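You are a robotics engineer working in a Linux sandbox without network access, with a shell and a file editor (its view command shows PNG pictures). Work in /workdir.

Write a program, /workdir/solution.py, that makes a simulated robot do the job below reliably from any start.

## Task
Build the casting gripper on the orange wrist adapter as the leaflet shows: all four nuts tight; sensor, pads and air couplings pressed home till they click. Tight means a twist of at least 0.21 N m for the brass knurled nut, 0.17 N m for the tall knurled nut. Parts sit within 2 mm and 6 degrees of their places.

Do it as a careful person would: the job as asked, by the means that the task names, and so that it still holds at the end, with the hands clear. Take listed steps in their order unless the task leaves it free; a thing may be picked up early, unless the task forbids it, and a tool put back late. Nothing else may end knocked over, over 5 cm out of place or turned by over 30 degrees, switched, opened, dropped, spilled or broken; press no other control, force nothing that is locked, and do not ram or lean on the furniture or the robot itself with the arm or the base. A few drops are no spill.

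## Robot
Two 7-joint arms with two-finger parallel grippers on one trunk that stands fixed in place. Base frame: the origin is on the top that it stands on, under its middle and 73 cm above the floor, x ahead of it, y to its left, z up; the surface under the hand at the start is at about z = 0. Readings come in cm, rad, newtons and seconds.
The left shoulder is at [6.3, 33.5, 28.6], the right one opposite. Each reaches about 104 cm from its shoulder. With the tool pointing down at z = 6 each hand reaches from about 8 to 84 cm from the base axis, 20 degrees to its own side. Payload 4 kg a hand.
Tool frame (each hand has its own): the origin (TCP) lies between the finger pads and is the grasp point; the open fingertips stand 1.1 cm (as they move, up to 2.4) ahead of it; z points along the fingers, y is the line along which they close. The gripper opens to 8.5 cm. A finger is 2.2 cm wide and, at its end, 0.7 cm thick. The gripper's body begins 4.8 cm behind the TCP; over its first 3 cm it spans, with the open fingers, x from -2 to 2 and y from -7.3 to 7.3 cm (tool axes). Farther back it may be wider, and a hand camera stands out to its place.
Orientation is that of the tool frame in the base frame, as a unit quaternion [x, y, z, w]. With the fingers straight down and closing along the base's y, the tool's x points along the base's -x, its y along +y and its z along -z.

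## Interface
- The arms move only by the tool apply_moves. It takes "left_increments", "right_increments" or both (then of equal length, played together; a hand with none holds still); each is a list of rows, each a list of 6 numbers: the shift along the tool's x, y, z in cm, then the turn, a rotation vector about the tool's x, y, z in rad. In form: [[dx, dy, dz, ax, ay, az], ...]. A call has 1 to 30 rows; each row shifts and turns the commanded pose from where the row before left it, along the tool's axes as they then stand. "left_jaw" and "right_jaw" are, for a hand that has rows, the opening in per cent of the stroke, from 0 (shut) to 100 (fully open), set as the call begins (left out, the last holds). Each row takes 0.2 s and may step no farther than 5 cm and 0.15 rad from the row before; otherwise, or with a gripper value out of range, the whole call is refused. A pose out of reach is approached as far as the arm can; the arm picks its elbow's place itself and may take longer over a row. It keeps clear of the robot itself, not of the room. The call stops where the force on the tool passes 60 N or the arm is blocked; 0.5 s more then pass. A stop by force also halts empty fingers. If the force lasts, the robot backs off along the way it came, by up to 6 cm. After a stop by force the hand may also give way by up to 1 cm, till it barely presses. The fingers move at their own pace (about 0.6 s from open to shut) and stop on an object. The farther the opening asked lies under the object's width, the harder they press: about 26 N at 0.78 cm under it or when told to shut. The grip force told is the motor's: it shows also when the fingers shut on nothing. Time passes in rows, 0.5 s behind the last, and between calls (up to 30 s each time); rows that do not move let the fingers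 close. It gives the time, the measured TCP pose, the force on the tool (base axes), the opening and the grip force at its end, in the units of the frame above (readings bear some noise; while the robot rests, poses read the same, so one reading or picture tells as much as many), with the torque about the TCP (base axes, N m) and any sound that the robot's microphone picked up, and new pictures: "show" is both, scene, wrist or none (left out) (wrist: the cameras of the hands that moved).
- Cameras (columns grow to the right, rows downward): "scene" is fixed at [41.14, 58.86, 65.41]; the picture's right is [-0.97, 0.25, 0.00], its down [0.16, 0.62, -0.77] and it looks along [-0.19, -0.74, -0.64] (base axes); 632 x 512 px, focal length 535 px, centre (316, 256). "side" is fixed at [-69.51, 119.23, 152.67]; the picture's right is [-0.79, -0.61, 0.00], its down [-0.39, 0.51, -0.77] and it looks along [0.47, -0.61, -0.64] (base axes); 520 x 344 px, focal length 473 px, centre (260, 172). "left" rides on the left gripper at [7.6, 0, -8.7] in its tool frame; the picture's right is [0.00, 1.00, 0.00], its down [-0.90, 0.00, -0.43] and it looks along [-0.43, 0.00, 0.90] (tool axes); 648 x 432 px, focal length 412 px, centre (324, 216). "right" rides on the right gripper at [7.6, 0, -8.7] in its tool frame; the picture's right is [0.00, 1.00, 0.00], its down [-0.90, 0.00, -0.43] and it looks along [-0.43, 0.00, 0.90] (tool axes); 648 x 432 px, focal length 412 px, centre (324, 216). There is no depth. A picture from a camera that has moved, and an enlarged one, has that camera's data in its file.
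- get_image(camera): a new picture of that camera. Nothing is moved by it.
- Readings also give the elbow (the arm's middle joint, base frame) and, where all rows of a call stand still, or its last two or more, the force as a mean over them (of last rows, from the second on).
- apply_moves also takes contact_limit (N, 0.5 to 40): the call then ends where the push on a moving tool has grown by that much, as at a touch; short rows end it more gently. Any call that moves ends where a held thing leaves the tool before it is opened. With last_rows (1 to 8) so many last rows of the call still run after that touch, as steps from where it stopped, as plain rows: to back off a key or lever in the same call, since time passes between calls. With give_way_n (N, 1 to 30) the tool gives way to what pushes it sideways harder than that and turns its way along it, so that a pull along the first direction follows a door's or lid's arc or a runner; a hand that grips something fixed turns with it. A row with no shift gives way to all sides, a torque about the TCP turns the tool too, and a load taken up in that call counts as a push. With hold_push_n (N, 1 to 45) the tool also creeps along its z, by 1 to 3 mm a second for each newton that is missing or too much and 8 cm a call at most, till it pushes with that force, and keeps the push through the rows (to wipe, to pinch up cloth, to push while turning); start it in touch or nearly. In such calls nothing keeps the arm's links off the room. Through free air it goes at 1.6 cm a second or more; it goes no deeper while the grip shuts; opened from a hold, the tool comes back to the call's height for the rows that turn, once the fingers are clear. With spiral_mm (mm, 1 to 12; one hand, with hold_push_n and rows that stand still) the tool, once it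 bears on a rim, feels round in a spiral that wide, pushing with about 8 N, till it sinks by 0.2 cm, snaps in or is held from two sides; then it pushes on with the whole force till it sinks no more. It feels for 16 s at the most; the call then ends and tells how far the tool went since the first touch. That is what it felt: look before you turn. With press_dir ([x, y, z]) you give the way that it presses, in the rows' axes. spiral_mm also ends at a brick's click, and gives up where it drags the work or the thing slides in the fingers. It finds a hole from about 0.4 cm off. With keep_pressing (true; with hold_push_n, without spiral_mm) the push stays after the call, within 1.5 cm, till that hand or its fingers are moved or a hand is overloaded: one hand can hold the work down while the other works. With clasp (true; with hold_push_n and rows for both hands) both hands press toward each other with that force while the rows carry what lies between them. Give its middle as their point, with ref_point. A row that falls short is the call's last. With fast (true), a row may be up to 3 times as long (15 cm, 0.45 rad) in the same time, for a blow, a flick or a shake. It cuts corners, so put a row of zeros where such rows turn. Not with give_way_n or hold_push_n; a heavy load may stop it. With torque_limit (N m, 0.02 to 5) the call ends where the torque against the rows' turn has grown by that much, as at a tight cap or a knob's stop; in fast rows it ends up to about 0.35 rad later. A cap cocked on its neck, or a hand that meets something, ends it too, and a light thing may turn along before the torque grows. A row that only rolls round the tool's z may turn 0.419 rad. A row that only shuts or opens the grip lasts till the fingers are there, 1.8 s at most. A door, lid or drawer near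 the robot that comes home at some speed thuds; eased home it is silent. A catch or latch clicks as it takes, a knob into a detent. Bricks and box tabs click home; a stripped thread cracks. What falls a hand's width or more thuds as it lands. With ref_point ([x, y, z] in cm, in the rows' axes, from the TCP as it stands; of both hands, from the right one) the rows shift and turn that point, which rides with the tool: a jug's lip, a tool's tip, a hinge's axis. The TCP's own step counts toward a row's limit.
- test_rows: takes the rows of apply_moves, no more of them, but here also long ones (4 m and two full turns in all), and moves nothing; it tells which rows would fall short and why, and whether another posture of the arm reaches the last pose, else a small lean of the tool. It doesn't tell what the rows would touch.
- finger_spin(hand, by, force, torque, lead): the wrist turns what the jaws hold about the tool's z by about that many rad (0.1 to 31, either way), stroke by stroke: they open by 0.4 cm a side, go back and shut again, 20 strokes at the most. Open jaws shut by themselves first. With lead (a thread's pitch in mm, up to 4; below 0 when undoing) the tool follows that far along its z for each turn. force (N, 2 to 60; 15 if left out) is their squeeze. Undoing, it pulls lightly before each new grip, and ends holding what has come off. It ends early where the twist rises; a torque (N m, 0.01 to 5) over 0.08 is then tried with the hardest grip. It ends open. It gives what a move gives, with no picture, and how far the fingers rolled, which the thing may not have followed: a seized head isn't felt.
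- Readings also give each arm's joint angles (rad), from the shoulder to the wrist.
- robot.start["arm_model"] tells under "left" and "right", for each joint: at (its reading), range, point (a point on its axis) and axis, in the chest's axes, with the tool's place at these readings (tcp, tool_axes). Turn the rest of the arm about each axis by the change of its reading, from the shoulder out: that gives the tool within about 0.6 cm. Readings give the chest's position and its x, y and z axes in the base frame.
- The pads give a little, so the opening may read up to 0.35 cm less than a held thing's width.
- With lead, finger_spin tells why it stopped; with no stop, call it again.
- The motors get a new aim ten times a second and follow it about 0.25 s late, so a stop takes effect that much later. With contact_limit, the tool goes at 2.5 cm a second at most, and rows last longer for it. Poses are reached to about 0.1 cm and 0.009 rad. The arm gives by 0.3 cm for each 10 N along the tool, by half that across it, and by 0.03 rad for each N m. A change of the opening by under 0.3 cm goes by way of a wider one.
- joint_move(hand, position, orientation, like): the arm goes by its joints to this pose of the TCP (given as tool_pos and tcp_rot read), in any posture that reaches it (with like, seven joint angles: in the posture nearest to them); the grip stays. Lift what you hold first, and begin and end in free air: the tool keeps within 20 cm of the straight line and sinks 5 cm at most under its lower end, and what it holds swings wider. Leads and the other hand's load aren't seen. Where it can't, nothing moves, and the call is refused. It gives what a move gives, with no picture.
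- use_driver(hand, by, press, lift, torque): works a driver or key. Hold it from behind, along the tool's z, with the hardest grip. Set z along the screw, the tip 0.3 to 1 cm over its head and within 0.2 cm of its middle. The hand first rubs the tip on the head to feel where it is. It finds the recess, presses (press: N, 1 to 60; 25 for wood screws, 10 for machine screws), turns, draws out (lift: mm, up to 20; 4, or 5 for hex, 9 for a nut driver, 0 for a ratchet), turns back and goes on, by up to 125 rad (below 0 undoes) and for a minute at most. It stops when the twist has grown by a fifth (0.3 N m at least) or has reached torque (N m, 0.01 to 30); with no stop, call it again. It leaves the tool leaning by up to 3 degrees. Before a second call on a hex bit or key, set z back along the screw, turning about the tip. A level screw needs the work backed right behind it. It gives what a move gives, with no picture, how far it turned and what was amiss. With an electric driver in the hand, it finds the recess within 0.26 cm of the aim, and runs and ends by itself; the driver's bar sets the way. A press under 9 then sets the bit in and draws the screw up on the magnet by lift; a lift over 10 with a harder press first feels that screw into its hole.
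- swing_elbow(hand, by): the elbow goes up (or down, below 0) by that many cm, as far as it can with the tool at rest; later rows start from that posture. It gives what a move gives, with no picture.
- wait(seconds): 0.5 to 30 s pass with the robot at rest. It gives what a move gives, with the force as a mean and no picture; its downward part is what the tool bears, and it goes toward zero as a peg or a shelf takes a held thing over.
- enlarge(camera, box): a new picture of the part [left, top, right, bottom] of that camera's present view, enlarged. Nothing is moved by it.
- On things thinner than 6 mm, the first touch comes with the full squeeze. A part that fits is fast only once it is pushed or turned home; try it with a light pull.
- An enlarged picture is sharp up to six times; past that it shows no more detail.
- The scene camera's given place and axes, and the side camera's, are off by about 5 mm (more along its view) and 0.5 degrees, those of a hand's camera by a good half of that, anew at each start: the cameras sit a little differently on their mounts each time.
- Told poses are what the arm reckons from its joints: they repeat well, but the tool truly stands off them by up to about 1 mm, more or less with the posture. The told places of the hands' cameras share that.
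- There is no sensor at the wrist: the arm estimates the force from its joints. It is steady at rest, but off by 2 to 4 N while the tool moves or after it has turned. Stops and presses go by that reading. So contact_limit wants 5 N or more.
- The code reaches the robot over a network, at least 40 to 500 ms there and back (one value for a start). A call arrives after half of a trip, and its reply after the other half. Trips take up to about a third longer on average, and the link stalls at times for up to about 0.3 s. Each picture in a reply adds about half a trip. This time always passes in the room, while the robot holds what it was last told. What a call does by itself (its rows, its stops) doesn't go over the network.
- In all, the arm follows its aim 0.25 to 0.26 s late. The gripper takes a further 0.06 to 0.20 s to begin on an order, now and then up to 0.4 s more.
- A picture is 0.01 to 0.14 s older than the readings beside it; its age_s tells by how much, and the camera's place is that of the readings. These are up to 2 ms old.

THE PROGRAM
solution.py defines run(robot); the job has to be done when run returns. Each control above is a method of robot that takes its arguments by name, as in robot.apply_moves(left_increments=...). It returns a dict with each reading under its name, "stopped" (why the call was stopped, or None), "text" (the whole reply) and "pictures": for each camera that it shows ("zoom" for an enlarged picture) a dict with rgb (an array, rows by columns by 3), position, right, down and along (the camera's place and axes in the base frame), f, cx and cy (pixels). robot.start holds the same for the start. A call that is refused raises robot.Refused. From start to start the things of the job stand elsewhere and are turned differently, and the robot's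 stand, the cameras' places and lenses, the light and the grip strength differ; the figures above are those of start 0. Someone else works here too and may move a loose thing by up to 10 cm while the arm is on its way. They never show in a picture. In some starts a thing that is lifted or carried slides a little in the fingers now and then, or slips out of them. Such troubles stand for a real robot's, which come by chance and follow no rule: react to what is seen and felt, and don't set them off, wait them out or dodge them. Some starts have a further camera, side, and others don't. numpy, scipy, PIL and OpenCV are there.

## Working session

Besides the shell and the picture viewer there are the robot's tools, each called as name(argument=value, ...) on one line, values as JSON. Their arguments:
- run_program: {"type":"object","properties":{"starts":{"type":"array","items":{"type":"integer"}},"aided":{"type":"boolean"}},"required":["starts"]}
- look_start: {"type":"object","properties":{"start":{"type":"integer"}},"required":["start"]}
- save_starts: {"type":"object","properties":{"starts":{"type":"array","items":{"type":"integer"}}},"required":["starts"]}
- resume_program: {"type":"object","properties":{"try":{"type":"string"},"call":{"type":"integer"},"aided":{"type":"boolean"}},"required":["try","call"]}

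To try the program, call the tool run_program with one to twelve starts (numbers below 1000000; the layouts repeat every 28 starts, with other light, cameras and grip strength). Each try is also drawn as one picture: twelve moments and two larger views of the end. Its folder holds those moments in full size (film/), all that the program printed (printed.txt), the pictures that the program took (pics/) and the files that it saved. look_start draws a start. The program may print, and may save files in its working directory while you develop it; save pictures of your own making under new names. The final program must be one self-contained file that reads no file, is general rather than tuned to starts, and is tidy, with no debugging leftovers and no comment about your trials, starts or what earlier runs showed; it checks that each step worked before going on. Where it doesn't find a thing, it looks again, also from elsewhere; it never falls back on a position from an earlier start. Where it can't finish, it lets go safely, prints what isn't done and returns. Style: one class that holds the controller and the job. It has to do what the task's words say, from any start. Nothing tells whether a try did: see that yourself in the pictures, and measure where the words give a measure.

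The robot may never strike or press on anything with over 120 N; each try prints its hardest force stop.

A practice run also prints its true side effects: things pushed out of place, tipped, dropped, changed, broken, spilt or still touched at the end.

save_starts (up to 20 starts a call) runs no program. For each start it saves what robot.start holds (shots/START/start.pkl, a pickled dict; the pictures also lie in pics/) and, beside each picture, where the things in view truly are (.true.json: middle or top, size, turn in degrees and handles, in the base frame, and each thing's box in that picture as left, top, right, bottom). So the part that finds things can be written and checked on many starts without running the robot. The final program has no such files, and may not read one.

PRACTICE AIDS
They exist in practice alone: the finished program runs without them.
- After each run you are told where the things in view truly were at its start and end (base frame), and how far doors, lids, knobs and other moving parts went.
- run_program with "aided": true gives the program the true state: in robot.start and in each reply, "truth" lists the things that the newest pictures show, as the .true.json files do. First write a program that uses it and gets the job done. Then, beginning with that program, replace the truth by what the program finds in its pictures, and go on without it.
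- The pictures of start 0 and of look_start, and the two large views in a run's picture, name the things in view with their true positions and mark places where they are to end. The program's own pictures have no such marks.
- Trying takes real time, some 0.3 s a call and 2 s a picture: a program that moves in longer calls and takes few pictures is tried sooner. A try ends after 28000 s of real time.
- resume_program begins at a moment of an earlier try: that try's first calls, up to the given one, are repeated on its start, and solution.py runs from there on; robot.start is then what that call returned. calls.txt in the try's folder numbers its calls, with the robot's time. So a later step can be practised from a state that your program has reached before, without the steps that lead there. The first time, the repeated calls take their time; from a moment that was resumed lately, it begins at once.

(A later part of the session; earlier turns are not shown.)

```bash
cd /workdir; cat dev/p8_plan.py; cat dev/x_ring.py; cat dev/w1.py
```

```text
    # ------------------------------------------------------------ planning how to take a part

    def seat(self, step):
        """The pose in which a step's part is to end."""
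        if step.host is None:
            return self.adapter.frame @ step.seat
        host = self.steps[step.host]
        return (host.part.frame if host.part else self.seat(host)) @ step.seat

    def step_for(self, part):
        """The last step that uses a part of this kind."""
        return [step for step in self.steps if step.kind == part.kind][-1]

    def things_at(self, step, part):
        """What will stand around a part when its step comes."""
        before = [s for s in self.steps[:step.number] if not s.part]
        gone = {s.kind for s in before} - {step.kind}
        return (self.room + self.furniture + self.fitted + [t for t in self.loose if t is not part and t.kind not in gone]
                + [thing(SHAPES[s.kind], self.seat(s), s.kind) for s in before])

    def takes(self, hand, part, grips, things):
        """The ways in which a hand can take a part with one of the grips, the cheapest first."""
        if not grips:
            return
        tools = part.frame @ np.array([grip.tool for grip in grips])
        widths, openings, costs = np.array([(grip.width, grip.opening, grip.cost) for grip in grips]).T
        gaps, joints = self.room_at(hand, tools, widths, things)
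        costs += strain(joints) / 3 + self.effort(hand, joints) / 2
        for share in (0, 0.15, 0.4, 1):
            live = np.flatnonzero(gaps > TOUCHING)
            if len(live):
                stops = [tool + share * (standoff(tool) - tool) for tool in tools[live]]
                gaps[live] = np.minimum(gaps[live], self.room_at(hand, stops, openings[live], things + [part])[0] - share ** 2)
        costs += 20 * np.maximum(0.6 - gaps, 0)
        for index in sorted(np.flatnonzero(gaps > TOUCHING), key=lambda i: costs[i])[:30]:
            way = way_out(part, grips[index], things)
            if way and self.room_at(hand, way, widths[index], [])[0].min() > 0:
                yield Record(hand=hand, part=part, grip=grips[index], cost=costs[index], gap=gaps[index], place=None)

    def seat_choices(self, hand, step, tools_on_part, things):
        """For each pose of the tool on a part, the cost of fitting it so (inf where it can't be), and its pose in the seat."""
        kind, frames = KINDS[step.kind], self.seat(step) @ symmetries(step.kind)
        tools = (frames @ np.array(tools_on_part)[:, None]).reshape(-1, 4, 4)
        hovers = pose((kind.rim + HOVER) * EZ) @ tools
        (gaps, joints), (above, _) = (self.room_at(hand, t, kind.width + 0.8, things) for t in (tools, hovers))
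        costs = strain(joints) + 8 * np.maximum(1.2 - gaps, 0) + self.effort(hand, joints) / 2
        rims, eyes = np.tile(frames[0, :3, 3] + (kind.rim + 0.05) * EZ, (len(tools), 1)), (hovers @ CAMERA)[:, :3, 3]
        costs += 8 * np.any([hidden(t.shape, local(t.frame, rims), local(t.frame, eyes)) for t in things], axis=0)
        costs = np.where((gaps > 0.02) & (above > 1), costs, np.inf).reshape(len(tools_on_part), -1)
        return costs.min(axis=1), frames[costs.argmin(axis=1)]

    def seating_grips(self, step, part):
        """For each hand, the grips with which it can bring a part into its seat, with the cost of that added."""
        grips, found = fitting_grips(step.kind), {}
        plains = {id(grip.plain): grip.plain for grip in grips}
        for hand in HANDS:
            costs = dict(zip(plains, self.seat_choices(hand, step, list(plains.values()), self.things_at(step, part))[0]))
            found[hand] = [Record(**{**vars(grip), "cost": grip.cost + costs[id(grip.plain)]})
                           for grip in grips if costs[id(grip.plain)] < np.inf]
        return found

    def fitting_plan(self, part, step, grips=None):
        """The best way to take a part so that it can go straight into its seat, or None."""
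        if part.kind == "ring" and part.frame[2, 2] < 0:
            part.frame = part.frame @ pose(2 * part.shape.middle, turn(np.pi * EX))
        if tilt_of(part) > 0.55:
            return None
        grips = grips or self.seating_grips(step, part)
        plans = [next(self.takes(hand, part, grips[hand], self.things_at(step, part)), None) for hand in HANDS]
        return min(filter(None, plans), key=lambda plan: plan.cost, default=None)

    def free_places(self, hand, part, grip, things):
        """Poses on the table in which the hand can leave a part that it holds so, the handiest first."""
        spots = carry(self.adapter.frame, list(itertools.product(np.arange(-26, 16, 3), np.arange(-46, 46, 3), [0])))
        standing = [t for t in things if t.shape is not TABLE]
        probes = np.column_stack([spots + EZ, np.zeros(len(spots))])[:, None]
        room = np.minimum(gap_to_things(probes, standing), gap_to_balls(probes, MAST) - 8)
        reach = np.linalg.norm((spots - self.arms[hand].shoulder)[:, :2], axis=1)
        costs = (np.linalg.norm(spots - middle_of(part), axis=1) + np.linalg.norm(spots - self.adapter.frame[:3, 3], axis=1)) / 15
        costs += 2 * (FAR - room) + np.maximum(np.abs(reach - 42) - 12, 0) / 2
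        order = [i for i in np.argsort(costs) if room[i] > 4 and spots[i, 0] > 8]
        rest = shifted(grip.rest, -carry(grip.rest, part.shape.middle) * [1, 1, 0])
        for some in (order[k:k + 25] for k in range(0, len(order), 25)):
            frames = np.array([pose(spots[i], turn(a * EZ)) @ rest for i in some for a in np.arange(12) * np.pi / 6])
            gaps, joints = self.room_at(hand, frames @ grip.tool, grip.opening, standing)
            above = np.minimum(*(self.room_at(hand, tools, grip.opening, things)[0] for tools in
                                 (pose(STANDOFF * EZ) @ frames @ grip.tool, [standoff(tool) for tool in frames @ grip.tool])))
            around = gap_to_things(placed(frames, part_balls(part.shape)), standing)
            worth = costs[some].repeat(12) + strain(joints) + self.effort(hand, joints) / 2
            yield from (frames[i] for i in np.argsort(worth) if gaps[i] > 1.2 and above[i] > 1.2 and around[i] > 2.5)

    def moving_plan(self, part, things, counts=(2500, 12000), may_lie=True):
        """The best way to set a part down where it can be taken for fitting, or at least be set upright from; or None."""
        step = self.step_for(part)
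        seating = self.seating_grips(step, part)

        def leads_on(place, upright, most):
            there, part.frame = part.frame, place
            onward = self.fitting_plan(part, step, seating) if upright else self.moving_plan(part, things, (1500,), False)
            part.frame = there
            return onward and onward.gap > TOUCHING + 0.05 and onward.cost < most

        for (count, most), upright in itertools.product(zip(counts * any(seating.values()), (40, np.inf)), (True, False)[:1 + may_lie]):
            grips = moving_grips(part, upright, count, self.random)
            plans = [plan for hand in HANDS for plan in itertools.islice(self.takes(hand, part, grips, things), 3)]
            for plan in sorted(plans, key=lambda plan: plan.cost):
                places = itertools.islice(self.free_places(plan.hand, part, plan.grip, things), 0, 60 if may_lie else 1, 7)
                plan.place = next((place for place in places if not may_lie or leads_on(place, upright, most)), None)
                if plan.place is not None:
                    return plan
        return None

    def unblocking_plan(self, part):
        """A way to take one of a part's loose neighbours away from it, or None."""
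        keep_off = thing(make_shape(rod(14, -1, 0.1, "others"), spacing=4), pose(middle_of(part) * [1, 1, 0]))
        neighbours = [other for other in nearby(part, self.loose, 5.9) if other is not part]
        for other in sorted(neighbours, key=lambda t: gap_to_place(middle_of(part), [t])):
            plan = self.moving_plan(other, self.things(without=other) + [keep_off], (2500,))
            if plan:
                return plan
        return None

    def dragging_plan(self, part):
        """A way to drag a part that no grip reaches into the open, with the shut fingertips on its top; or None."""
        things, shares = self.things(without=part), np.array([0.15, 0.4, 1])
        ways = [5 * heading(a) for a in np.arange(16) * np.pi / 8]
        room = [gap_to_things(placed([shifted(part.frame, share * way + 0.3 * EZ) for share in shares], part_balls(part.shape)), things[1:])
                for way in ways]
        way, grips = ways[np.argmax(np.dot(room, 1 / shares))], dragging_grips(part, 400, self.random)
        for plan in sorted((plan for hand in HANDS for plan in self.takes(hand, part, grips, things)), key=lambda plan: plan.cost):
            passed = [shifted(part.frame, share * way - 0.3 * EZ) @ plan.grip.tool for share in shares]
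            if self.room_at(plan.hand, passed, 0, things)[0].min() > 0:
                plan.place = shifted(part.frame, way)
                return plan
        return None

    def plan_for(self, step):
        """What to do next toward a step: fit one of its parts, set one upright or in reach, or clear the way to one."""
        parts = [part for part in self.loose if part.kind == step.kind]
        for planner in (lambda part: self.fitting_plan(part, step), lambda part: self.moving_plan(part, self.things(without=part)),
                        self.unblocking_plan, self.dragging_plan):
            plans = list(filter(None, map(planner, parts)))
            if plans:
                return min(plans, key=lambda plan: plan.cost + 20 * (plan.part.score < 1.5 * SURE))
        raise RuntimeError(f"no hand can take the {step.kind}")

    def early_plan(self, part):
        """A way to move a part now, if the growing gripper would hem it in; else None."""
        step = self.step_for(part)
        if step.number < 2 or not nearby(part, [self.adapter], 5.9):
            return None
        later = self.fitting_plan(part, step)
        if later and later.gap > 0.25:
            return None
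        plan = self.moving_plan(part, self.things(without=part))
        if plan or later or self.moving_plan(part, self.things_at(step, part)):
            return plan
        return self.unblocking_plan(part) or self.dragging_plan(part)


TRIALS = ('ring',)
def trials(s, hand, step, log, versus, NAMES):
    import random, os
    random.seed(os.getcwd()); part, kind = s.held[hand], KINDS[step.kind]; first = part.in_hand
    def truth():
        s.call('get_image', camera=hand); t = [t for t in s.readings['truth'] if t['name'] == NAMES[step.kind]]
        return (t[0]['tilt'], np.array(t[0]['centre'])) if t else (-1, np.zeros(3))
    cases = [(m, d, r) for m in (0, 0.1, 0.2, 0.3) for d, r in ((0.2, 0.3), (0.3, 0.3), (0.3, 0.45), (0.2, 0))] * 2; random.shuffle(cases)
    for mag, depth, radius in cases:
        (cost,), (seat,) = s.seat_choices(hand, step, [shifted(inverse(part.in_hand), 0.3 * EZ)], s.things())
        s.move(hand, shifted(seat, (kind.rim + HOVER) * EZ) @ inverse(part.in_hand))
        view = s.look(hand); s.measure_hold(hand, view)
        seat = s.seen_motion(view, step, [thing(part.shape, view.tool @ part.in_hand)]) @ seat
        a = random.uniform(0, 6.28); off = mag * heading(a)
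        s.settle(hand, shifted(seat, off + (kind.rim + 0.4) * EZ) @ inverse(part.in_hand), 0.07, 0.012)
        at = (s.tool(hand) @ part.in_hand)[:3, 3] - seat[:3, 3]; F0 = s.readings[hand + '_ft_force'][2]
        middle = shifted(s.aim(hand), (kind.rim - depth - s.height(hand, seat)) * EZ)
        s.move(hand, middle, step=0.15); h1, F1 = s.height(hand, seat), s.readings[hand + '_ft_force'][2] - F0; t1, c1 = truth()
        if radius:
            s.play(hand, [shifted(middle, min(0.08 + radius * k / 18, radius) * heading(k * np.pi / 3)) for k in range(24)] + [middle])
        h2, F2 = s.height(hand, seat), s.readings[hand + '_ft_force'][2] - F0; t2, c2 = truth()
        s.lower(hand, h2 + 0.2, 0.1, 7); h3, F3 = s.height(hand, seat), s.readings[hand + '_ft_force'][2] - F0; t3, c3 = truth()
        log('TRIAL mag %.1f depth %.1f rad %.2f' % (mag, depth, radius), 'at(tool)', at @ s.tool(hand)[:3, :3] * [1, 1, 0], '| h %.2f F %.0f T%d z%.2f | h %.2f F %.0f T%d z%.2f | h %.2f F %.0f T%d z%.2f' % (h1, F1, t1, c1[2], h2, F2, t2, c2[2], h3, F3, t3, c3[2]), 'end', ((s.tool(hand) @ part.in_hand)[:3, 3] - seat[:3, 3])[:2], 'true', (c3 - seat[:3, 3])[:2])
        s.move(hand, shifted(s.aim(hand), 1.5 * EZ), step=0.4)
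        if t3 > 2:
            s.move(hand, shifted(seat, s.adapter.frame[:3, 1] * 5 + (kind.rim + 0.7) * EZ) @ inverse(first), step=1.0)
            s.lower(hand, 1.3, 0.15, 15); t4, c4 = truth(); log('LEVELLED T%d' % t4); part.in_hand = first
            s.move(hand, shifted(s.aim(hand), 1.5 * EZ), step=0.4)
    raise KeyboardInterrupt


# ================================================================ development wrapper
RESUME = None
ONLY = None
LADDER = {}
TRIALS = ()


def run(robot):
    import pickle, traceback, os, time, sys, io
    np.set_printoptions(precision=2, suppress=True, linewidth=200)
    G = globals(); here = os.getcwd(); os.makedirs('v', exist_ok=True)
    named = {id(G[k]): k for k in ('ADAPTER', 'TABLE', 'WALLS', 'NEIGHBOUR', 'CABINET', 'CLUTTER', 'LEAFLET', 'LEAFLET_ZONE', 'BOARD')}
    named.update({id(s): 'S:' + k for k, s in SHAPES.items()})
    out = open('log.txt', 'w'); N = Record(calls=0, views=0, depth=0, truth={}, cpu=time.process_time())
    class P(pickle.Pickler):
        def persistent_id(s, o):
            if id(o) in named: return named[id(o)]
            if o is robot: return 'robot'
            if isinstance(o, Record) and hasattr(o, 'layers') and hasattr(o, 'file'): return ('view', o.file, o.camera.tolist(), o.doubt)
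    def load_view(f):
        v = Record(**U(open(f + '.pkl', 'rb')).load()); v.rgb = cv2.imread(f + '.png')[..., ::-1].copy()
        v.layers = [edge_layer(v.rgb, s) for s in (1, 2, 4)]; v.tones = v.layers[0].tones; return v
    class U(pickle.Unpickler):
        def persistent_load(s, k):
            if k == 'robot': return robot
            if isinstance(k, tuple): v = load_view(k[1]); v.camera = np.array(k[2]); v.doubt = k[3]; return v
            return SHAPES[k[2:]] if k.startswith('S:') else G[k]
    def log(*a): print('%4d %6.1f' % (N.calls, J.readings['t']), '  ' * N.depth, *a, file=out, flush=True)
    def short(x):
        if isinstance(x, np.ndarray) and x.shape == (4, 4): return '%s/%s' % (x[:3, 3], np.degrees([angle(x[:3, 2], EZ), np.arctan2(x[1, 0], x[0, 0])]).round(1))
        if isinstance(x, np.ndarray) and x.size > 9: return '[..]'
        if isinstance(x, Record):
            if hasattr(x, 'layers'): return 'v%s' % os.path.basename(x.file)
            if hasattr(x, 'grip') and hasattr(x, 'gap'): return 'plan(%s %s c%.0f g%.2f tool %s open %.1f place %s)' % (x.hand, short(x.part), x.cost, x.gap, short(x.part.frame @ x.grip.tool), x.grip.opening, short(x.place))
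            if hasattr(x, 'number'): return 'step%d:%s' % (x.number, x.kind)
            if hasattr(x, 'shape'): return '%s@%s T%.0f s%.1f' % (x.kind, middle_of(x), np.degrees(tilt_of(x)), getattr(x, 'score', 0))
            return '.'
        if isinstance(x, (list, tuple)): return '[' + ','.join(map(short, x)) + ']' if len(x) < 4 else '[%d]' % len(x)
        if isinstance(x, (float, np.floating)): return '%.2f' % x
        return getattr(x, '__name__', None) or str(x)[:150]
    NAMES = {'ring': 'centring ring', 'body': 'gripper body', 'brass nut': 'brass knurled nut', 'sensor': 'part sensor', 'finger': 'gripper finger', 'tall nut': 'tall knurled nut', 'pad': 'nylon finger pad', 'blue coupling': 'blue air coupling', 'red coupling': 'red air coupling'}
    def versus(kind, frame):
        m = carry(frame, SHAPES[kind].middle); ts = [t for t in J.readings.get('truth') or [] if t['name'] == NAMES[kind]]
        if not ts: return 'no truth'
        t = min(ts, key=lambda t: np.linalg.norm(t['centre'] - m))
        return 'est-true %s tilt %.1f true %s yaw %.1f true %s' % (m - t['centre'], np.degrees(angle(frame[:3, 2], EZ)), t['tilt'], np.degrees(np.arctan2(frame[1, 0], frame[0, 0])), t['yaw'])
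    class Dev(CastingGripperJob):
        def call(s, control, **k):
            r = CastingGripperJob.call(s, control, **k); N.calls += 1
            if r.get('heard'): log('HEARD', r['heard'])
            if r.get('stopped') and 'asked' not in r['stopped']: log('STOPPED', r['stopped'][:120])
            if control in ('swing_elbow', 'joint_move'): log(control, s.joints(k['hand']).round(1), 'sag %.1f' % sag(s.arms[k['hand']], s.joints(k['hand']))[0])
            if control == 'finger_spin': log('spin', r['stopped'], r.get('fingers rolled'), r.get('strokes'), s.joints(k['hand']), s.tool(k['hand'])[:3, 3], 'w', s.width(k['hand']))
            return r
        def play(s, hand, path, opening=None, **k):
            try: r = 'EXC'; r = CastingGripperJob.play(s, hand, path, opening, **k); return r
            finally:
                T, A = s.tool(hand), s.aim(hand)
                log('play', hand[0], len(path), short(opening), {a: short(b) for a, b in k.items()} or '', 'at', T[:3, 3], 'err', T[:3, 3] - A[:3, 3], (1000 * turn_vector(T[:3, :3] @ A[:3, :3].T)).round().astype(int),
                    'F', np.round(s.readings[hand + '_ft_force']).astype(int), 'Tz', s.readings[hand + '_torque'][2], 'w', s.width(hand), 'q', s.joints(hand).round(1), 'STOP' if r is True else r or '')
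        def look(s, hand, target=None, span=None):
            v = CastingGripperJob.look(s, hand, target, span); N.views += 1; v.file = '%s/v/%03d' % (here, N.views)
            cv2.imwrite(v.file + '.png', v.rgb[..., ::-1]); d = {k: x for k, x in vars(v).items() if k not in ('rgb', 'layers', 'tones')}
            d.update(truth=s.readings.get('truth'), things=[thing(t.shape, t.frame, t.kind) for t in s.furniture + s.fitted + s.loose], held=s.held[hand] and thing(s.held[hand].shape, v.tool @ s.held[hand].in_hand, s.held[hand].kind))
            P(open(v.file + '.pkl', 'wb')).dump(d); log('look', hand[0], 'v%03d' % N.views, 'cam-tcp', v.tool[:3, 3] - s.tool(hand)[:3, 3]); return v
        def confirm(s, part, view):
            before = part.frame; CastingGripperJob.confirm(s, part, view); log('moved', short(apart(before, part.frame)), short(part), versus(part.kind, part.frame))
        def measure_hold(s, hand, view):
            p = s.held[hand]; b = p.in_hand; r = CastingGripperJob.measure_hold(s, hand, view)
            log('in hand change', carry(p.in_hand, p.shape.middle) - carry(b, p.shape.middle), np.degrees(turn_vector(p.in_hand[:3, :3] @ b[:3, :3].T)), 'agree', np.round(agreement(p.shape, view.tool @ p.in_hand, [view]), 1), versus(p.kind, view.tool @ p.in_hand)); return r
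        def seen_motion(s, view, step, screens):
            m = CastingGripperJob.seen_motion(s, view, step, screens); f = s.seat(step); log('seat motion', (m @ f)[:3, 3] - f[:3, 3], (1000 * turn_vector(m[:3, :3])).round()); return m
        def seen_in_seat(s, hand, step, seat):
            r = CastingGripperJob.seen_in_seat(s, hand, step, seat); log('seen-seat', r is seat, *([versus(step.kind, r), (r - seat)[:3, 3]] if r is not None else [])); return r
        def lower(s, hand, by, step, force):
            return CastingGripperJob.lower(s, hand, by, step, force)
        def height(s, hand, place):
            h = CastingGripperJob.height(s, hand, place); log('off', (s.tool(hand) @ s.held[hand].in_hand)[:3, 3] - place[:3, 3]) if N.last != N.calls else 0; N.last = N.calls; return h
        def examine(s, spot, kinds, far, least_views=1):
            n = len(s.loose); r = CastingGripperJob.examine(s, spot, kinds, far, least_views)
            log('examined', spot, *([short(s.loose[-1]), versus(s.loose[-1].kind, s.loose[-1].frame)] if len(s.loose) > n else ['nothing'])); return r
        def tighten(s, hand, step, seat):
            if step.number != LADDER.get(int(here.split('start')[-1])): return CastingGripperJob.tighten(s, hand, step, seat)
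            kind = KINDS[step.kind]
            for tq in (0.07, 0.12, 0.17, 0.21, 0.26, 0.32, 0.42, 0.55, 0.7, 0.9, 1.2):
                s.move(hand, s.nut_grip(hand, step, seat), kind.width + 0.7, step=1.0)
                r = s.call("finger_spin", hand=hand, by=16 if tq < .1 else 3, force=15, torque=tq, lead=1.0)
                s.aims[hand], s.openings[hand] = s.told(hand), s.width(hand)
                s.call('get_image', camera=hand); log('LADDER', tq, r['stopped'], r.get('fingers rolled'), r.get('strokes'), versus(step.kind, seat), r['text'][:400].replace('\n', ' ') if tq == .21 else '')
                if 'crack' in s.sounds: break
            return True
        def fit_part(s, hand, step):
            if step.kind not in TRIALS: return CastingGripperJob.fit_part(s, hand, step)
            G['trials'](s, hand, step, log, versus, NAMES)
        def survey(s):
            if not s.adapter: CastingGripperJob.survey(s); log('adapter', short(s.adapter.frame), 'missing', s.missing())
        def persist(s, work, *a):
            if (a and a[0].part) or (work.__name__ == 'clear_adapter' and s.steps[0].part): return
            if a and ONLY is not None and a[0].number > ONLY: raise KeyboardInterrupt
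            CastingGripperJob.persist(s, work, *a)
    N.last = -1
    def checkpoint(name):
        J.readings.pop('pictures', None); P(open('%s/ck%04d.pkl' % (here, N.calls), 'wb')).dump(vars(J))
    def traced(name):
        f = getattr(Dev, name)
        def g(s, *a, **k):
            if name in ('advance', 'clear_adapter', 'recover'): checkpoint(name)
            log('>', name, *map(short, a)); N.depth += 1; c = time.process_time()
            try: r = f(s, *a, **k)
            except RuntimeError as e: N.depth -= 1; log('!', name, e); raise
            N.depth -= 1
            if r is not None and name not in ('advance',): log('<', name, short(r), 'cpu %.0f' % (time.process_time() - c))
            return r
        g.__name__ = name; setattr(Dev, name, g)
    for name in TRACED: traced(name)
    if robot.start['t'] > 0:
        J = Dev.__new__(Dev); vars(J).update(U(open(RESUME, 'rb')).load()); J.readings.update(robot.start); N.calls = int(RESUME[-8:-4])
    else:
        J = Dev(robot)
    try:
        J.build()
    except (Exception, KeyboardInterrupt):
        log(traceback.format_exc()); print(traceback.format_exc()[-300:])
    print('t %.0f calls %d cpu %.0f' % (J.readings['t'], N.calls, time.process_time() - N.cpu))


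TRACED = ('advance', 'clear_adapter', 'recover', 'take', 'put_down', 'put_aside', 'drag', 'insert', 'enter', 'feel_for_seat', 'press_home', 'run_down', 'tighten', 'roll_room',
          'search', 'search_gripper', 'take_stock', 'plan_for', 'make_way', 'set_posture', 'stand_clear')
```

```bash
cd /workdir; cat dev/p6_motion.py; cat dev/rl.py; cat dev/mk.sh
```

```text
class CastingGripperJob:
    """The controller of both arms, and the job that they do. A step that goes wrong raises a RuntimeError."""

    def __init__(self, robot):
        self.robot, self.readings = robot, dict(robot.start)
        self.arms = {hand: read_arm(robot.start, hand) for hand in HANDS}
        self.lenses = {hand: [robot.start["pictures"][hand][key] for key in ("f", "cx", "cy")] for hand in HANDS}
        self.errors = {hand: Record(mount=np.eye(4), offset=np.zeros(3), bias=np.zeros(3), pairs=[]) for hand in HANDS}
        self.aims = {hand: self.told(hand) for hand in HANDS}
        self.openings = dict.fromkeys(HANDS, WIDE_OPEN)
        self.held = dict.fromkeys(HANDS)
        self.dead_ends = {hand: [] for hand in HANDS}
        self.random = np.random.default_rng(0)
        self.sounds = ""
        self.adapter, self.steps, self.last_seen = None, leaflet_steps(), {}
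        self.room, self.furniture, self.loose, self.fitted = [thing(TABLE, pose())], [], [], []

    # ------------------------------------------------------------ readings and controls

    def call(self, control, **arguments):
        try:
            reply = getattr(self.robot, control)(**arguments)
        except self.robot.Refused as refusal:
            raise RuntimeError(f"{control} was refused: {refusal}") from refusal
        self.readings.update(reply)
        self.sounds += str(reply.get("heard", ""))
        return reply

    def told(self, hand):
        return pose(self.readings[f"{hand}_tool_pos"], Rotation.from_quat(self.readings[f"{hand}_tcp_rot"]).as_matrix())

    def correction(self, hand):
        return self.errors[hand].offset + self.errors[hand].bias

    def tool(self, hand):
        return shifted(self.told(hand), self.correction(hand))

    def aim(self, hand):
        return shifted(self.aims[hand], self.correction(hand))

    def joints(self, hand):
        return np.array(self.readings[f"{hand}_joint angles"])

    def width(self, hand):
        return self.readings[f"{hand}_grip_width"]

    def send(self, hand, path, **options):
        """Has the arm play up to 30 rows, given as the told poses that they join; tells why it was stopped, if it was."""
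        stopped = self.call("apply_moves", **{f"{hand}_increments": rows_along(path)}, **options)["stopped"] or ""
        self.aims[hand] = self.told(hand) if stopped else path[-1]
        if "on the row's line" in stopped:
            near = min(through(path, step=0.02, swing=0.01), key=lambda passed: np.dot(apart(passed, self.told(hand)), (1, 2)))
            way = unit((path[1] - path[0])[:3, 3])
            self.aims[hand] = shifted(near, way * min(way @ (self.told(hand) - near)[:3, 3], 0))
        self.check_hold(hand, stopped)
        return stopped

    def play(self, hand, path, opening=None, **options):
        """Leads the tool along a path of poses; tells whether a limit among the options stopped it.

        An arm that is held up otherwise goes a little way back, and shuns that posture for a while.
        """
        path, at = [self.aims[hand]] + [shifted(step, -self.correction(hand)) for step in path], 0
        if opening is not None:
            self.openings[hand] = opening
            options[f"{hand}_jaw"] = float(np.clip(opening / WIDE_OPEN * 100, 0, 100))
        while at < len(path) - 1:
            stopped = self.send(hand, path[at:at + 31], **options)
            reached = at + np.argmin([np.dot(apart(passed, self.told(hand)), (1, 30)) for passed in path[at:at + 31]])
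            if "asked" in stopped:
                return True
            if "left the tool" in stopped:
                path, at = [self.aims[hand]] + through([self.aims[hand]] + path[reached:]), 0
            elif stopped or np.dot(apart(self.told(hand), self.aims[hand]), (1, 8)) > 1.8:
                self.dead_ends[hand].append(link_balls(self.arms[hand], self.joints(hand)[None])[0])
                self.send(hand, [self.told(hand)] + through([self.told(hand)] + path[:reached or 1][::-1][:5])[:30])
                raise RuntimeError(f"the {hand} arm was held up ({stopped or 'it fell short'})")
            else:
                at += 30
        return False

    def check_hold(self, hand, stopped):
        part = self.held[hand]
        if part and (self.width(hand) < part.grip.width / 2 or "left the tool" in str(stopped)):
            part.frame, self.held[hand] = self.tool(hand) @ part.in_hand, None
            self.lose(part)
            raise RuntimeError(f"the {part.kind} slipped out of the {hand} hand")

    def move(self, hand, goal, opening=None, step=4.8, **options):
        return self.play(hand, line(self.aim(hand), goal, step), opening, **options)

    def look(self, hand, target=None, span=None):
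        """A view from a hand's camera; with a target, enlarged to show span cm around it."""
        picture = None
        if target is not None:
            x, y, depth = local(self.tool(hand) @ CAMERA, target)
            scale, centre = self.lenses[hand][0] / max(depth, 1), np.array(self.lenses[hand][1:])
            half = centre * max(span * scale / centre[1], 1 / 3)
            if half[1] < 0.85 * centre[1]:
                middle = np.clip(centre + np.array([x, y]) * scale, half, 2 * centre - half)
                picture = self.call("enlarge", camera=hand, box=[int(v) for v in (*middle - half, *middle + half)])["pictures"]["zoom"]
        view = make_view(picture or self.call("get_image", camera=hand)["pictures"][hand], hand, self.errors[hand])
        view.tool = tool_by_camera(view.told, self.told(hand), self.errors[hand])
        view.screens = [thing(finger_screen(round(max(self.width(hand), 0), 1)), view.tool)]
        view.robot = np.vstack([MAST, *map(column_balls, self.arms.values()), self.arm_balls(OTHER[hand], self.joints(OTHER[hand]))[0]])
        return view

    # ------------------------------------------------------------ moving through free space

    def scenery(self, without=None):
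        """The known things on the table."""
        return [t for t in self.furniture + self.fitted + self.loose if t is not without]

    def things(self, without=None):
        return self.room + self.scenery(without)

    def arm_balls(self, hand, joints):
        """Balls that fill an arm, its hand and what it holds, for rows of joint angles."""
        joints, part = np.atleast_2d(joints), self.held[hand]
        tools = forward(self.arms[hand], joints)[0]
        load = [placed(tools @ part.in_hand, part_balls(part.shape))] if part else []
        return np.hstack([hands_at(tools, self.width(hand)), link_balls(self.arms[hand], joints), *load])

    def clearance(self, hand, tools, joints, openings, things):
        """For each pose, how far the arm stays from the things, the robot's standing parts and where it was once blocked."""
        palm, links = hands_at(tools, openings), link_balls(self.arms[hand], joints)
        standing = np.vstack([MAST, column_balls(self.arms[OTHER[hand]])])
        return np.min([gap_to_things(palm, things), gap_to_things(links, things) - 1,
                       gap_to_balls(np.hstack([palm, links]), standing) - SELF_GAP,
                       gap_to_balls(palm, column_balls(self.arms[hand])) - SELF_GAP,
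                       *(np.linalg.norm(links - end, axis=2).max(axis=1) - 5 for end in self.dead_ends[hand])], axis=0)

    def room_at(self, hand, tools, openings, things):
        """The clearance at each pose (-FAR where the arm can't take it), and the joint angles there."""
        tools = np.array(tools)
        joints, room = postures(self.arms[hand], tools)
        gaps, good = np.full(len(tools), -FAR), room > 0.08
        if good.any():
            gaps[good] = self.clearance(hand, tools[good], joints[good], np.broadcast_to(openings, len(tools))[good], things)
        return gaps, joints

    def surroundings(self):
        """What a travelling hand keeps clear of: the things, and the layers over them in which a stray part may lie."""
        layers = [thing(CLUTTER, pose())]
        if self.last_seen:
            layers.append(thing(HALO, shifted(self.adapter.frame, max(carry(t.frame, t.shape.high)[2] for t in self.fitted) * EZ)))
        return layers + self.things()

    def effort(self, hand, joints):
        """About how many seconds the arm needs to get to these joint angles."""
        return np.abs((joints - self.joints(hand)) * [2, 2, 1, 1.5, 1, 1, 1]).max(axis=-1) / 0.7

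    def ways(self, hand, goal):
        """Paths to a goal, from the straight and low ones to detours."""
        arm, here = self.arms[hand], self.aim(hand)
        least = min(here[2, 3], goal[2, 3])
        for level in [least] + [z for z in (13, 17, 22, 28, 35) if z > least + 2]:
            rise, arrival = line(here, raised(here, level)), raised(goal, level)
            (last,), room = postures(arm, [arrival])
            if room[0] > 0:
                across = sweep(arm, follow(arm, self.joints(hand), rise)[0][-1], last)[:-1]
                yield through([here] + rise * int(level > here[2, 3]) + across + [arrival] + [goal] * int(level > goal[2, 3]))
        first, last = self.joints(hand), postures(arm, [goal])[0][0]
        for _ in range(25):
            via = (first + last) / 2 + self.random.normal([0, -0.2, 0, 0, 0, 0, 0], [0.3, 0.2, 0, 0.3, 0.2, 0.3, 0.3])
            yield through([here] + sweep(arm, first, via) + sweep(arm, via, last)[:-1] + [goal])

    def route(self, hand, goal, opening):
        """A path toward the goal that keeps clear of everything, or None. It ends early where the elbow would sag."""
        arm, part, things, best = self.arms[hand], self.held[hand], self.surroundings(), (-np.inf, None)
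        other = self.arm_balls(OTHER[hand], self.joints(OTHER[hand]))[0]
        standing = np.vstack([MAST, *map(column_balls, self.arms.values())])
        for path in self.ways(hand, goal):
            joints, misses = follow(arm, self.joints(hand), path)
            sags = sag(arm, joints)
            rows = 1 + np.argmax(np.append(sags[1:-1] > max(MOST_SAG, sags[0] + 2), True))
            joints = joints[:rows + 1]
            if misses[:rows + 1].max() > 2e-3 or joint_room(arm, joints[1:]).min() < min(0.03, joint_room(arm, joints[0])):
                continue
            joints = np.insert(joints, range(1, len(joints)), (joints[1:] + joints[:-1]) / 2, axis=0)
            joints = np.vstack([joints, postures(arm, through(path[rows - 1:], step=2.4) + [goal])[0]])
            tools, between = forward(arm, joints)[0], gap_to_balls(self.arm_balls(hand, joints), other) - SELF_GAP
            if between[-1] < 0:
                return None
            gaps = np.minimum(self.clearance(hand, tools, joints, opening, things), between)
            if part:
                load = placed(tools @ part.in_hand, part_balls(part.shape))
                gaps = np.min([gaps, gap_to_things(load, things), gap_to_balls(load, standing) - SELF_GAP], axis=0)
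            ramps = [gaps[end] - 0.15 + 0.1 * np.linalg.norm(tools[:, :3, 3] - tools[end, :3, 3], axis=1) for end in (0, -1)]
            slack = np.min(gaps - np.minimum(2.0, np.minimum(*ramps)))
            if slack >= 0:
                return path[:rows]
            if gaps.min() > min(0.8, gaps[0] - 0.15, gaps[-1] - 0.15) and slack > best[0]:
                best = slack, path[:rows]
        return best[1]

    def raise_elbow(self, hand):
        if sag(self.arms[hand], self.joints(hand))[0] > 2:
            self.check_hold(hand, self.call("swing_elbow", hand=hand, by=40)["stopped"])

    def reach(self, hand, goal, opening=None):
        """Takes the hand to a goal through free air, raising the elbow as it sags; tells whether it got there."""
        width = self.width(hand) if self.held[hand] else self.openings[hand] if opening is None else opening
        self.raise_elbow(hand)
        for _ in range(6):
            path = self.route(hand, goal, width)
            if not path:
                break
            self.play(hand, path, opening)
            self.raise_elbow(hand)
            distance, twist = apart(self.tool(hand), goal)
            if distance < 0.4 and twist < 0.03:
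                return True
            if np.linalg.norm(self.readings[f"{hand}_ft_force"]) > 18:
                raise RuntimeError(f"the {hand} hand met something on its way")
            if np.allclose(path[-1], goal):
                self.aims[hand] = self.told(hand)
        return False

    def make_way(self, hand, swept):
        """Takes an arm to a place of rest, well away from the swept balls."""
        arm = self.arms[hand]
        side = np.sign(arm.shoulder[1])
        rests = [pose(arm.shoulder + reach * heading(side * a) + up * EZ, axes_from(-EZ, heading(side * a + roll)))
                 for a in np.arange(-0.3, 1.8, 0.3) for reach, up in ((30, 3), (20, 10), (13, 20)) for roll in (-1.2, 0, 1.2)]
        gaps, joints = self.room_at(hand, rests, WIDE_OPEN, self.surroundings())
        worth = np.minimum(gap_to_balls(self.arm_balls(hand, joints), swept), 25) - self.effort(hand, joints) - tightness(gaps)
        if not any(self.reach(hand, rests[i]) for i in sorted(np.flatnonzero(gaps > 1), key=lambda i: -worth[i])[:8]):
            self.set_posture(hand)

    def set_posture(self, hand):
        """Lifts the hand into free air and brings the arm, by its joints, into a plain posture near there."""
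        arm = self.arms[hand]
        self.move(hand, raised(self.tool(hand), 36), contact_limit=20)
        self.raise_elbow(hand)
        bearing = np.arctan2(*(self.tool(hand)[:3, 3] - arm.shoulder)[1::-1])
        rests = [pose(arm.shoulder + 31 * heading(a) + 8 * EZ, axes_from(-EZ, heading(a + roll)))
                 for a in np.clip(bearing + np.array([0, -0.5, 0.5]), -1.5, 1.5) for roll in (-1.5, 0, 1.5)]
        gaps, joints = self.room_at(hand, rests, WIDE_OPEN, self.surroundings())
        for index in sorted(np.flatnonzero(gaps > 1), key=lambda i: self.effort(hand, joints[i]) + tightness(gaps[i])):
            with contextlib.suppress(RuntimeError):
                stopped = self.call("joint_move", hand=hand, position=rests[index][:3, 3].tolist(), like=joints[index].tolist(),
                                    orientation=Rotation.from_matrix(rests[index][:3, :3]).as_quat().tolist())["stopped"]
                self.aims[hand] = self.told(hand) if stopped else rests[index]
                return

    def travel(self, hand, goal, opening=None):
        """Takes the hand to a goal through free air; the other arm makes way if need be."""
        other, there = OTHER[hand], postures(self.arms[hand], [goal])[0][0]
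        for attempt in range(3):
            swept = self.arm_balls(hand, np.linspace(self.joints(hand), there, 8)).reshape(-1, 4)
            if gap_to_balls(self.arm_balls(other, self.joints(other)), swept)[0] < 7 + 5 * attempt:
                self.make_way(other, swept)
            if attempt == 2:
                self.set_posture(hand)
            if self.reach(hand, goal, opening):
                return
        raise RuntimeError(f"the {hand} hand finds no way to {goal[:3, 3].round()}")

    def go_and_look(self, hands, viewpoints, target=None, span=None):
        """A view from the handiest usable viewpoint, or None; viewpoints are pairs of a pose and a cost in seconds."""
        options = []
        for hand in hands:
            gaps, joints = self.room_at(hand, [tool for tool, _ in viewpoints], WIDE_OPEN, self.surroundings())
            options += [(viewpoints[i][1] + self.effort(hand, joints[i]) + tightness(gaps[i]), hand, i) for i in np.flatnonzero(gaps > 1)]
        for _, hand, index in sorted(options)[:3]:
            try:
                self.travel(hand, viewpoints[index][0], WIDE_OPEN)
            except RuntimeError:
                continue
            return self.look(hand, target, span)
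        return None
# loads saved views and checkpoints of dev runs
import os; os.environ['OMP_NUM_THREADS']=os.environ['OPENBLAS_NUM_THREADS']='1'
import sys; sys.path.insert(0,'/workdir/dev')
from devlib import *
g=load(*'p0_head p1_shapes p2_parts p3_vision p4_space p5_find p5b_identify p5c_grasp p6_motion p7_survey p8_plan p9_job'.split()); globals().update(g)
class U(pickle.Unpickler):
    def persistent_load(s,k):
        if k=='robot': return None
        if isinstance(k,tuple): v=lv(k[1]); v.camera=np.array(k[2]); v.doubt=k[3]; return v
        return SHAPES[k[2:]] if k.startswith('S:') else g[k]
def lv(f,n=None):
    if n is not None: f='/workdir/runs/%s/v/%03d'%(f,n)
    v=Record(**U(open(f+'.pkl','rb')).load()); v.rgb=cv2.imread(f+'.png')[...,::-1].copy()
    v.layers=[edge_layer(v.rgb,s) for s in (1,2,4)]; v.tones=v.layers[0].tones; return v
def ck(run,n):
    J=CastingGripperJob.__new__(CastingGripperJob); vars(J).update(U(open('/workdir/runs/%s/ck%04d.pkl'%(run,n),'rb')).load()); return J
def show(views,name,cols=2,scale=1,over=True):
    ims=[]
    for v in views:
        items=[(t.shape,t.frame) for t in v.things+[v.held]*bool(v.held)] if over else []
        im=overlay(g,v,items,scale); cv2.putText(im,os.path.basename(v.file),(5,18),0,.6,(255,255,0),2); ims.append(cv2.resize(im,(648*scale,432*scale)))
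    while len(ims)%cols: ims.append(ims[0]*0)
    cv2.imwrite('/workdir/pics/'+name+'.png',np.vstack([np.hstack(ims[i:i+cols]) for i in range(0,len(ims),cols)])[...,::-1])
if __name__=='__main__':
    a=sys.argv; show([lv(a[1],int(n)) for n in a[3:]],a[2],cols=min(2,len(a)-3) if len(a)<9 else 3,over=not a[2].startswith('raw'))
#!/bin/sh
# usage: mk.sh [final | dev [checkpoint [last step]]]
cd /workdir/dev; P="p0_head p1_shapes p2_parts p3_vision p4_space p5_find p5b_identify p5c_grasp p6_motion p7_survey p8_plan p9_job"
if [ "$1" = final ]; then ./build.sh $P; else ./build.sh $P w1
[ -n "$2" ] && sed -i "s|^RESUME = None|RESUME = '/workdir/runs/$2.pkl'|" ../solution.py
[ -n "$3" ] && sed -i "s|^ONLY = None|ONLY = $3|" ../solution.py; fi; wc -l ../solution.py
```

```bash
cd /workdir; for r in runs/019_*; do echo $r; grep -h "TRIAL" $r/log.txt | sed 's/.*TRIAL //' | grep -v "rad 0.00" | cut -c1-150 | head -12; done; grep -n "def fingertip" -A8 dev/p4_space.py
```

```text
runs/019_start109
mag 0.3 depth 0.3 rad 0.45 at(tool) [-0.19 -0.15 -0.  ] | h 0.62 F 9 T0 z5.80 | h 0.36 F 3 T16 z5.60 | h 0.37 F 2 T17 z5.60 end [ 0.18 -0.07] true [ 0
mag 0.2 depth 0.3 rad 0.30 at(tool) [ 0.16  0.06 -0.  ] | h 0.54 F 6 T3 z5.80 | h 0.33 F -0 T6 z5.60 | h 0.11 F 1 T6 z5.40 end [-0.    0.02] true [0.0
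mag 0.3 depth 0.3 rad 0.30 at(tool) [ 0.17  0.29 -0.  ] | h 0.61 F 7 T0 z5.80 | h 0.38 F -3 T4 z5.60 | h 0.18 F -1 T4 z5.40 end [-0.06  0.08] true [0.
mag 0.1 depth 0.2 rad 0.30 at(tool) [ 0.04 -0.09 -0.  ] | h 0.60 F 6 T0 z5.80 | h 0.37 F -0 T1 z5.60 | h 0.25 F 1 T0 z5.50 end [ 0.07 -0.05] true [ 0.
mag 0.1 depth 0.3 rad 0.30 at(tool) [-0.11  0.02 -0.  ] | h 0.55 F 8 T2 z5.80 | h 0.29 F 0 T2 z5.50 | h 0.24 F 2 T2 z5.50 end [0.04 0.06] true [0.07 0
mag 0.3 depth 0.3 rad 0.30 at(tool) [-0.19 -0.1  -0.  ] | h 0.59 F 6 T0 z5.80 | h 0.49 F 2 T4 z5.70 | h 0.31 F 3 T13 z5.60 end [ 0.15 -0.03] true [ 0.
mag 0.0 depth 0.3 rad 0.30 at(tool) [ 0.15 -0.03 -0.  ] | h 0.62 F 6 T6 z5.80 | h 0.60 F 7 T6 z5.80 | h 0.60 F 1 T6 z5.80 end [-0.02 -0.07] true [ 0.0
mag 0.3 depth 0.2 rad 0.30 at(tool) [ 0.39 -0.07 -0.  ] | h 0.57 F 5 T6 z5.80 | h 0.56 F 3 T6 z5.80 | h 0.56 F 2 T6 z5.80 end [0.03 0.2 ] true [0.03 0
mag 0.2 depth 0.2 rad 0.30 at(tool) [-0.04  0.06 -0.  ] | h 0.60 F 8 T2 z5.90 | h 0.60 F 7 T1 z5.90 | h 0.60 F 1 T1 z5.90 end [-0.07 -0.29] true [-0.0
mag 0.0 depth 0.2 rad 0.30 at(tool) [ 0.12  0.03 -0.  ] | h 0.58 F 5 T1 z5.80 | h 0.59 F 7 T1 z5.80 | h 0.64 F 2 T1 z5.80 end [-0.03 -0.06] true [ 0.0
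mag 0.0 depth 0.3 rad 0.30 at(tool) [ 0.09  0.02 -0.  ] | h 0.61 F 8 T1 z5.80 | h 0.64 F 5 T0 z5.80 | h 0.63 F 3 T0 z5.80 end [ 0.02 -0.1 ] true [ 0.1
mag 0.3 depth 0.3 rad 0.45 at(tool) [ 0.05  0.31 -0.  ] | h 0.70 F 9 T1 z5.80 | h 0.27 F 0 T1 z5.50 | h 0.11 F 2 T0 z5.30 end [ 0.01 -0.04] true [ 0.1
runs/019_start113
mag 0.3 depth 0.2 rad 0.30 at(tool) [ 0.16 -0.28 -0.  ] | h 0.69 F 9 T0 z5.80 | h 0.57 F 3 T5 z5.70 | h 0.50 F -0 T11 z5.70 end [-0.04  0.11] true [-0
mag 0.1 depth 0.3 rad 0.45 at(tool) [-0.02 -0.05 -0.  ] | h 0.67 F 11 T0 z5.80 | h 0.30 F -2 T0 z5.50 | h 0.18 F 0 T0 z5.30 end [-0.02 -0.  ] true [-0
mag 0.2 depth 0.3 rad 0.30 at(tool) [ 0.17 -0.07 -0.  ] | h 0.67 F 9 T0 z5.80 | h 0.53 F 6 T6 z5.70 | h 0.37 F 2 T15 z5.60 end [-0.02  0.13] true [-0.
mag 0.1 depth 0.3 rad 0.30 at(tool) [ 0.01 -0.08 -0.  ] | h 0.63 F 10 T1 z5.80 | h 0.33 F 2 T1 z5.50 | h 0.32 F 1 T1 z5.50 end [-0.02  0.03] true [-0.
mag 0.1 depth 0.3 rad 0.30 at(tool) [ 0.05  0.11 -0.  ] | h 0.65 F 12 T0 z5.80 | h 0.64 F 11 T0 z5.80 | h 0.59 F -0 T2 z5.80 end [0.18 0.02] true [ 0.
mag 0.3 depth 0.3 rad 0.30 at(tool) [ 0.32 -0.01 -0.  ] | h 0.61 F 9 T1 z5.80 | h 0.62 F 9 T1 z5.80 | h 0.61 F 1 T1 z5.80 end [0.15 0.31] true [0.13 0
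mag 0.0 depth 0.3 rad 0.30 at(tool) [-0.06 -0.03 -0.  ] | h 0.62 F 10 T1 z5.80 | h 0.43 F 3 T3 z5.60 | h 0.43 F 1 T3 z5.60 end [-0.04 -0.07] true [-0.
mag 0.0 depth 0.2 rad 0.30 at(tool) [-0.13 -0.04 -0.  ] | h 0.45 F 1 T2 z5.60 | h 0.45 F -1 T2 z5.60 | h 0.44 F 0 T2 z5.60 end [-0.04 -0.04] true [-0.
mag 0.2 depth 0.2 rad 0.30 at(tool) [-0.06 -0.18 -0.  ] | h 0.62 F 6 T0 z5.80 | h 0.45 F 3 T0 z5.60 | h 0.45 F 1 T0 z5.60 end [0.01 0.06] true [-0.08 
mag 0.2 depth 0.3 rad 0.45 at(tool) [-0.2   0.18 -0.  ] | h 0.63 F 9 T1 z5.80 | h 0.42 F 4 T1 z5.60 | h 0.42 F 1 T1 z5.60 end [-0.08 -0.07] true [-0.1
runs/019_start132
mag 0.0 depth 0.2 rad 0.30 at(tool) [ 0.01 -0.02 -0.  ] | h 0.61 F 5 T1 z5.80 | h 0.44 F -0 T1 z5.70 | h 0.23 F 1 T0 z5.40 end [-0.02 -0.05] true [0.0
mag 0.1 depth 0.2 rad 0.30 at(tool) [-0.04  0.12 -0.  ] | h 0.62 F 4 T1 z5.80 | h 0.43 F -1 T0 z5.60 | h 0.23 F -1 T0 z5.40 end [ 0.04 -0.05] true [0.
mag 0.0 depth 0.3 rad 0.30 at(tool) [-0.01 -0.03 -0.  ] | h 0.29 F 1 T0 z5.50 | h 0.26 F -0 T0 z5.50 | h 0.22 F 3 T0 z5.40 end [ 0.03 -0.02] true [0.1
mag 0.2 depth 0.2 rad 0.30 at(tool) [ 0.14  0.21 -0.  ] | h 0.60 F 6 T0 z5.80 | h 0.54 F 4 T3 z5.80 | h 0.23 F 2 T5 z5.50 end [ 0.06 -0.05] true [0.12
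mag 0.1 depth 0.3 rad 0.45 at(tool) [-0.1  -0.03 -0.  ] | h 0.59 F 8 T0 z5.80 | h 0.24 F -0 T1 z5.50 | h 0.22 F 3 T2 z5.50 end [ 0.01 -0.08] true [0.0
mag 0.1 depth 0.3 rad 0.30 at(tool) [ 0.11  0.12 -0.  ] | h 0.60 F 9 T0 z5.80 | h 0.30 F -0 T0 z5.50 | h 0.31 F 2 T0 z5.50 end [ 0.05 -0.  ] true [0.0
mag 0.3 depth 0.2 rad 0.30 at(tool) [-0.22  0.29 -0.  ] | h 0.59 F 3 T1 z5.80 | h 0.58 F 4 T1 z5.80 | h 0.58 F -3 T1 z5.80 end [ 0.24 -0.4 ] true [ 0.
mag 0.3 depth 0.3 rad 0.45 at(tool) [ 0.16 -0.32 -0.  ] | h 0.59 F 4 T1 z5.80 | h 0.36 F -2 T1 z5.60 | h 0.28 F 2 T1 z5.50 end [-0.05  0.01] true [0.0
mag 0.1 depth 0.2 rad 0.30 at(tool) [ 0.09 -0.11 -0.  ] | h 0.57 F 3 T1 z5.80 | h 0.50 F 0 T1 z5.70 | h 0.33 F 4 T1 z5.60 end [-0.04 -0.01] true [0.02
mag 0.0 depth 0.2 rad 0.30 at(tool) [ 0.    0.02 -0.  ] | h 0.64 F 6 T1 z5.80 | h 0.39 F -0 T0 z5.60 | h 0.38 F 2 T0 z5.60 end [ 0.03 -0.05] true [0.0
mag 0.1 depth 0.3 rad 0.30 at(tool) [ 0.1  -0.06 -0.  ] | h 0.39 F 1 T0 z5.60 | h 0.40 F 1 T0 z5.60 | h 0.41 F -1 T0 z5.60 end [-0.05 -0.02] true [0.0
mag 0.0 depth 0.3 rad 0.45 at(tool) [ 0.03  0.02 -0.  ] | h 0.39 F 1 T1 z5.60 | h 0.39 F -2 T1 z5.60 | h 0.39 F 1 T1 z5.60 end [ 0.04 -0.01] true [0.0
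runs/019_start87
mag 0.0 depth 0.3 rad 0.45 at(tool) [ 0.03 -0.01 -0.  ] | h 0.27 F 1 T0 z5.50 | h 0.29 F -0 T0 z5.50 | h 0.26 F 1 T0 z5.50 end [-0.01  0.01] true [-0.
mag 0.1 depth 0.3 rad 0.45 at(tool) [ 0.12 -0.01 -0.  ] | h 0.58 F 6 T0 z5.80 | h 0.35 F 0 T4 z5.60 | h 0.23 F 3 T4 z5.50 end [-0.05  0.04] true [ 0.0
mag 0.1 depth 0.2 rad 0.30 at(tool) [-0.12 -0.04 -0.  ] | h 0.63 F 6 T0 z5.80 | h 0.41 F 0 T1 z5.60 | h 0.27 F 1 T1 z5.50 end [-0.02 -0.07] true [-0.0
mag 0.3 depth 0.2 rad 0.30 at(tool) [ 0.31 -0.05 -0.  ] | h 0.61 F 6 T1 z5.80 | h 0.38 F -1 T2 z5.60 | h 0.29 F 2 T2 z5.50 end [-0.09  0.06] true [-0.
mag 0.0 depth 0.3 rad 0.30 at(tool) [-0.04  0.02 -0.  ] | h 0.60 F 9 T1 z5.80 | h 0.28 F 0 T0 z5.50 | h 0.28 F -0 T1 z5.50 end [ 0.07 -0.08] true [ 0.
mag 0.0 depth 0.3 rad 0.45 at(tool) [-0.01 -0.12 -0.  ] | h 0.59 F 5 T1 z5.80 | h 0.36 F 1 T1 z5.60 | h 0.31 F 1 T1 z5.50 end [-0.03  0.  ] true [ 0. 
mag 0.3 depth 0.3 rad 0.45 at(tool) [-0.18  0.2  -0.  ] | h 0.57 F 6 T0 z5.80 | h 0.28 F 2 T0 z5.60 | h 0.28 F 2 T0 z5.60 end [ 0.02 -0.07] true [-0. 
mag 0.2 depth 0.3 rad 0.30 at(tool) [-0.07 -0.16 -0.  ] | h 0.54 F 5 T1 z5.80 | h 0.32 F -3 T1 z5.60 | h 0.31 F 0 T1 z5.60 end [-0.09 -0.1 ] true [-0.
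mag 0.2 depth 0.2 rad 0.30 at(tool) [ 0.24 -0.07 -0.  ] | h 0.55 F 3 T1 z5.80 | h 0.42 F 0 T0 z5.70 | h 0.29 F 2 T1 z5.60 end [-0.09  0.02] true [-0.1
mag 0.1 depth 0.3 rad 0.45 at(tool) [-0.    0.04 -0.  ] | h 0.55 F 6 T1 z5.80 | h 0.33 F 2 T1 z5.60 | h 0.29 F 1 T1 z5.60 end [ 0.02 -0.05] true [ 0. 
mag 0.2 depth 0.2 rad 0.30 at(tool) [ 0.17 -0.14 -0.  ] | h 0.54 F 4 T1 z5.80 | h 0.35 F -3 T1 z5.60 | h 0.29 F 1 T0 z5.60 end [-0.09  0.01] true [-0.
mag 0.1 depth 0.2 rad 0.30 at(tool) [ 0.1  -0.02 -0.  ] | h 0.55 F 3 T1 z5.80 | h 0.38 F 2 T0 z5.70 | h 0.24 F 2 T0 z5.60 end [-0.03 -0.04] true [ 0.0
23:def fingertip(opening):
24-    """How far the fingertips stand ahead of the TCP."""
25-    return np.sqrt(5.7 ** 2 - (opening / 2 - 0.6) ** 2) - 3.3
26-
27-
28-def balls(start, end, radius, count):
29-    """A row of balls: (x, y, z, radius) for each."""
30-    return np.column_stack([np.linspace(start, end, count), np.full(count, radius)])
31-
```

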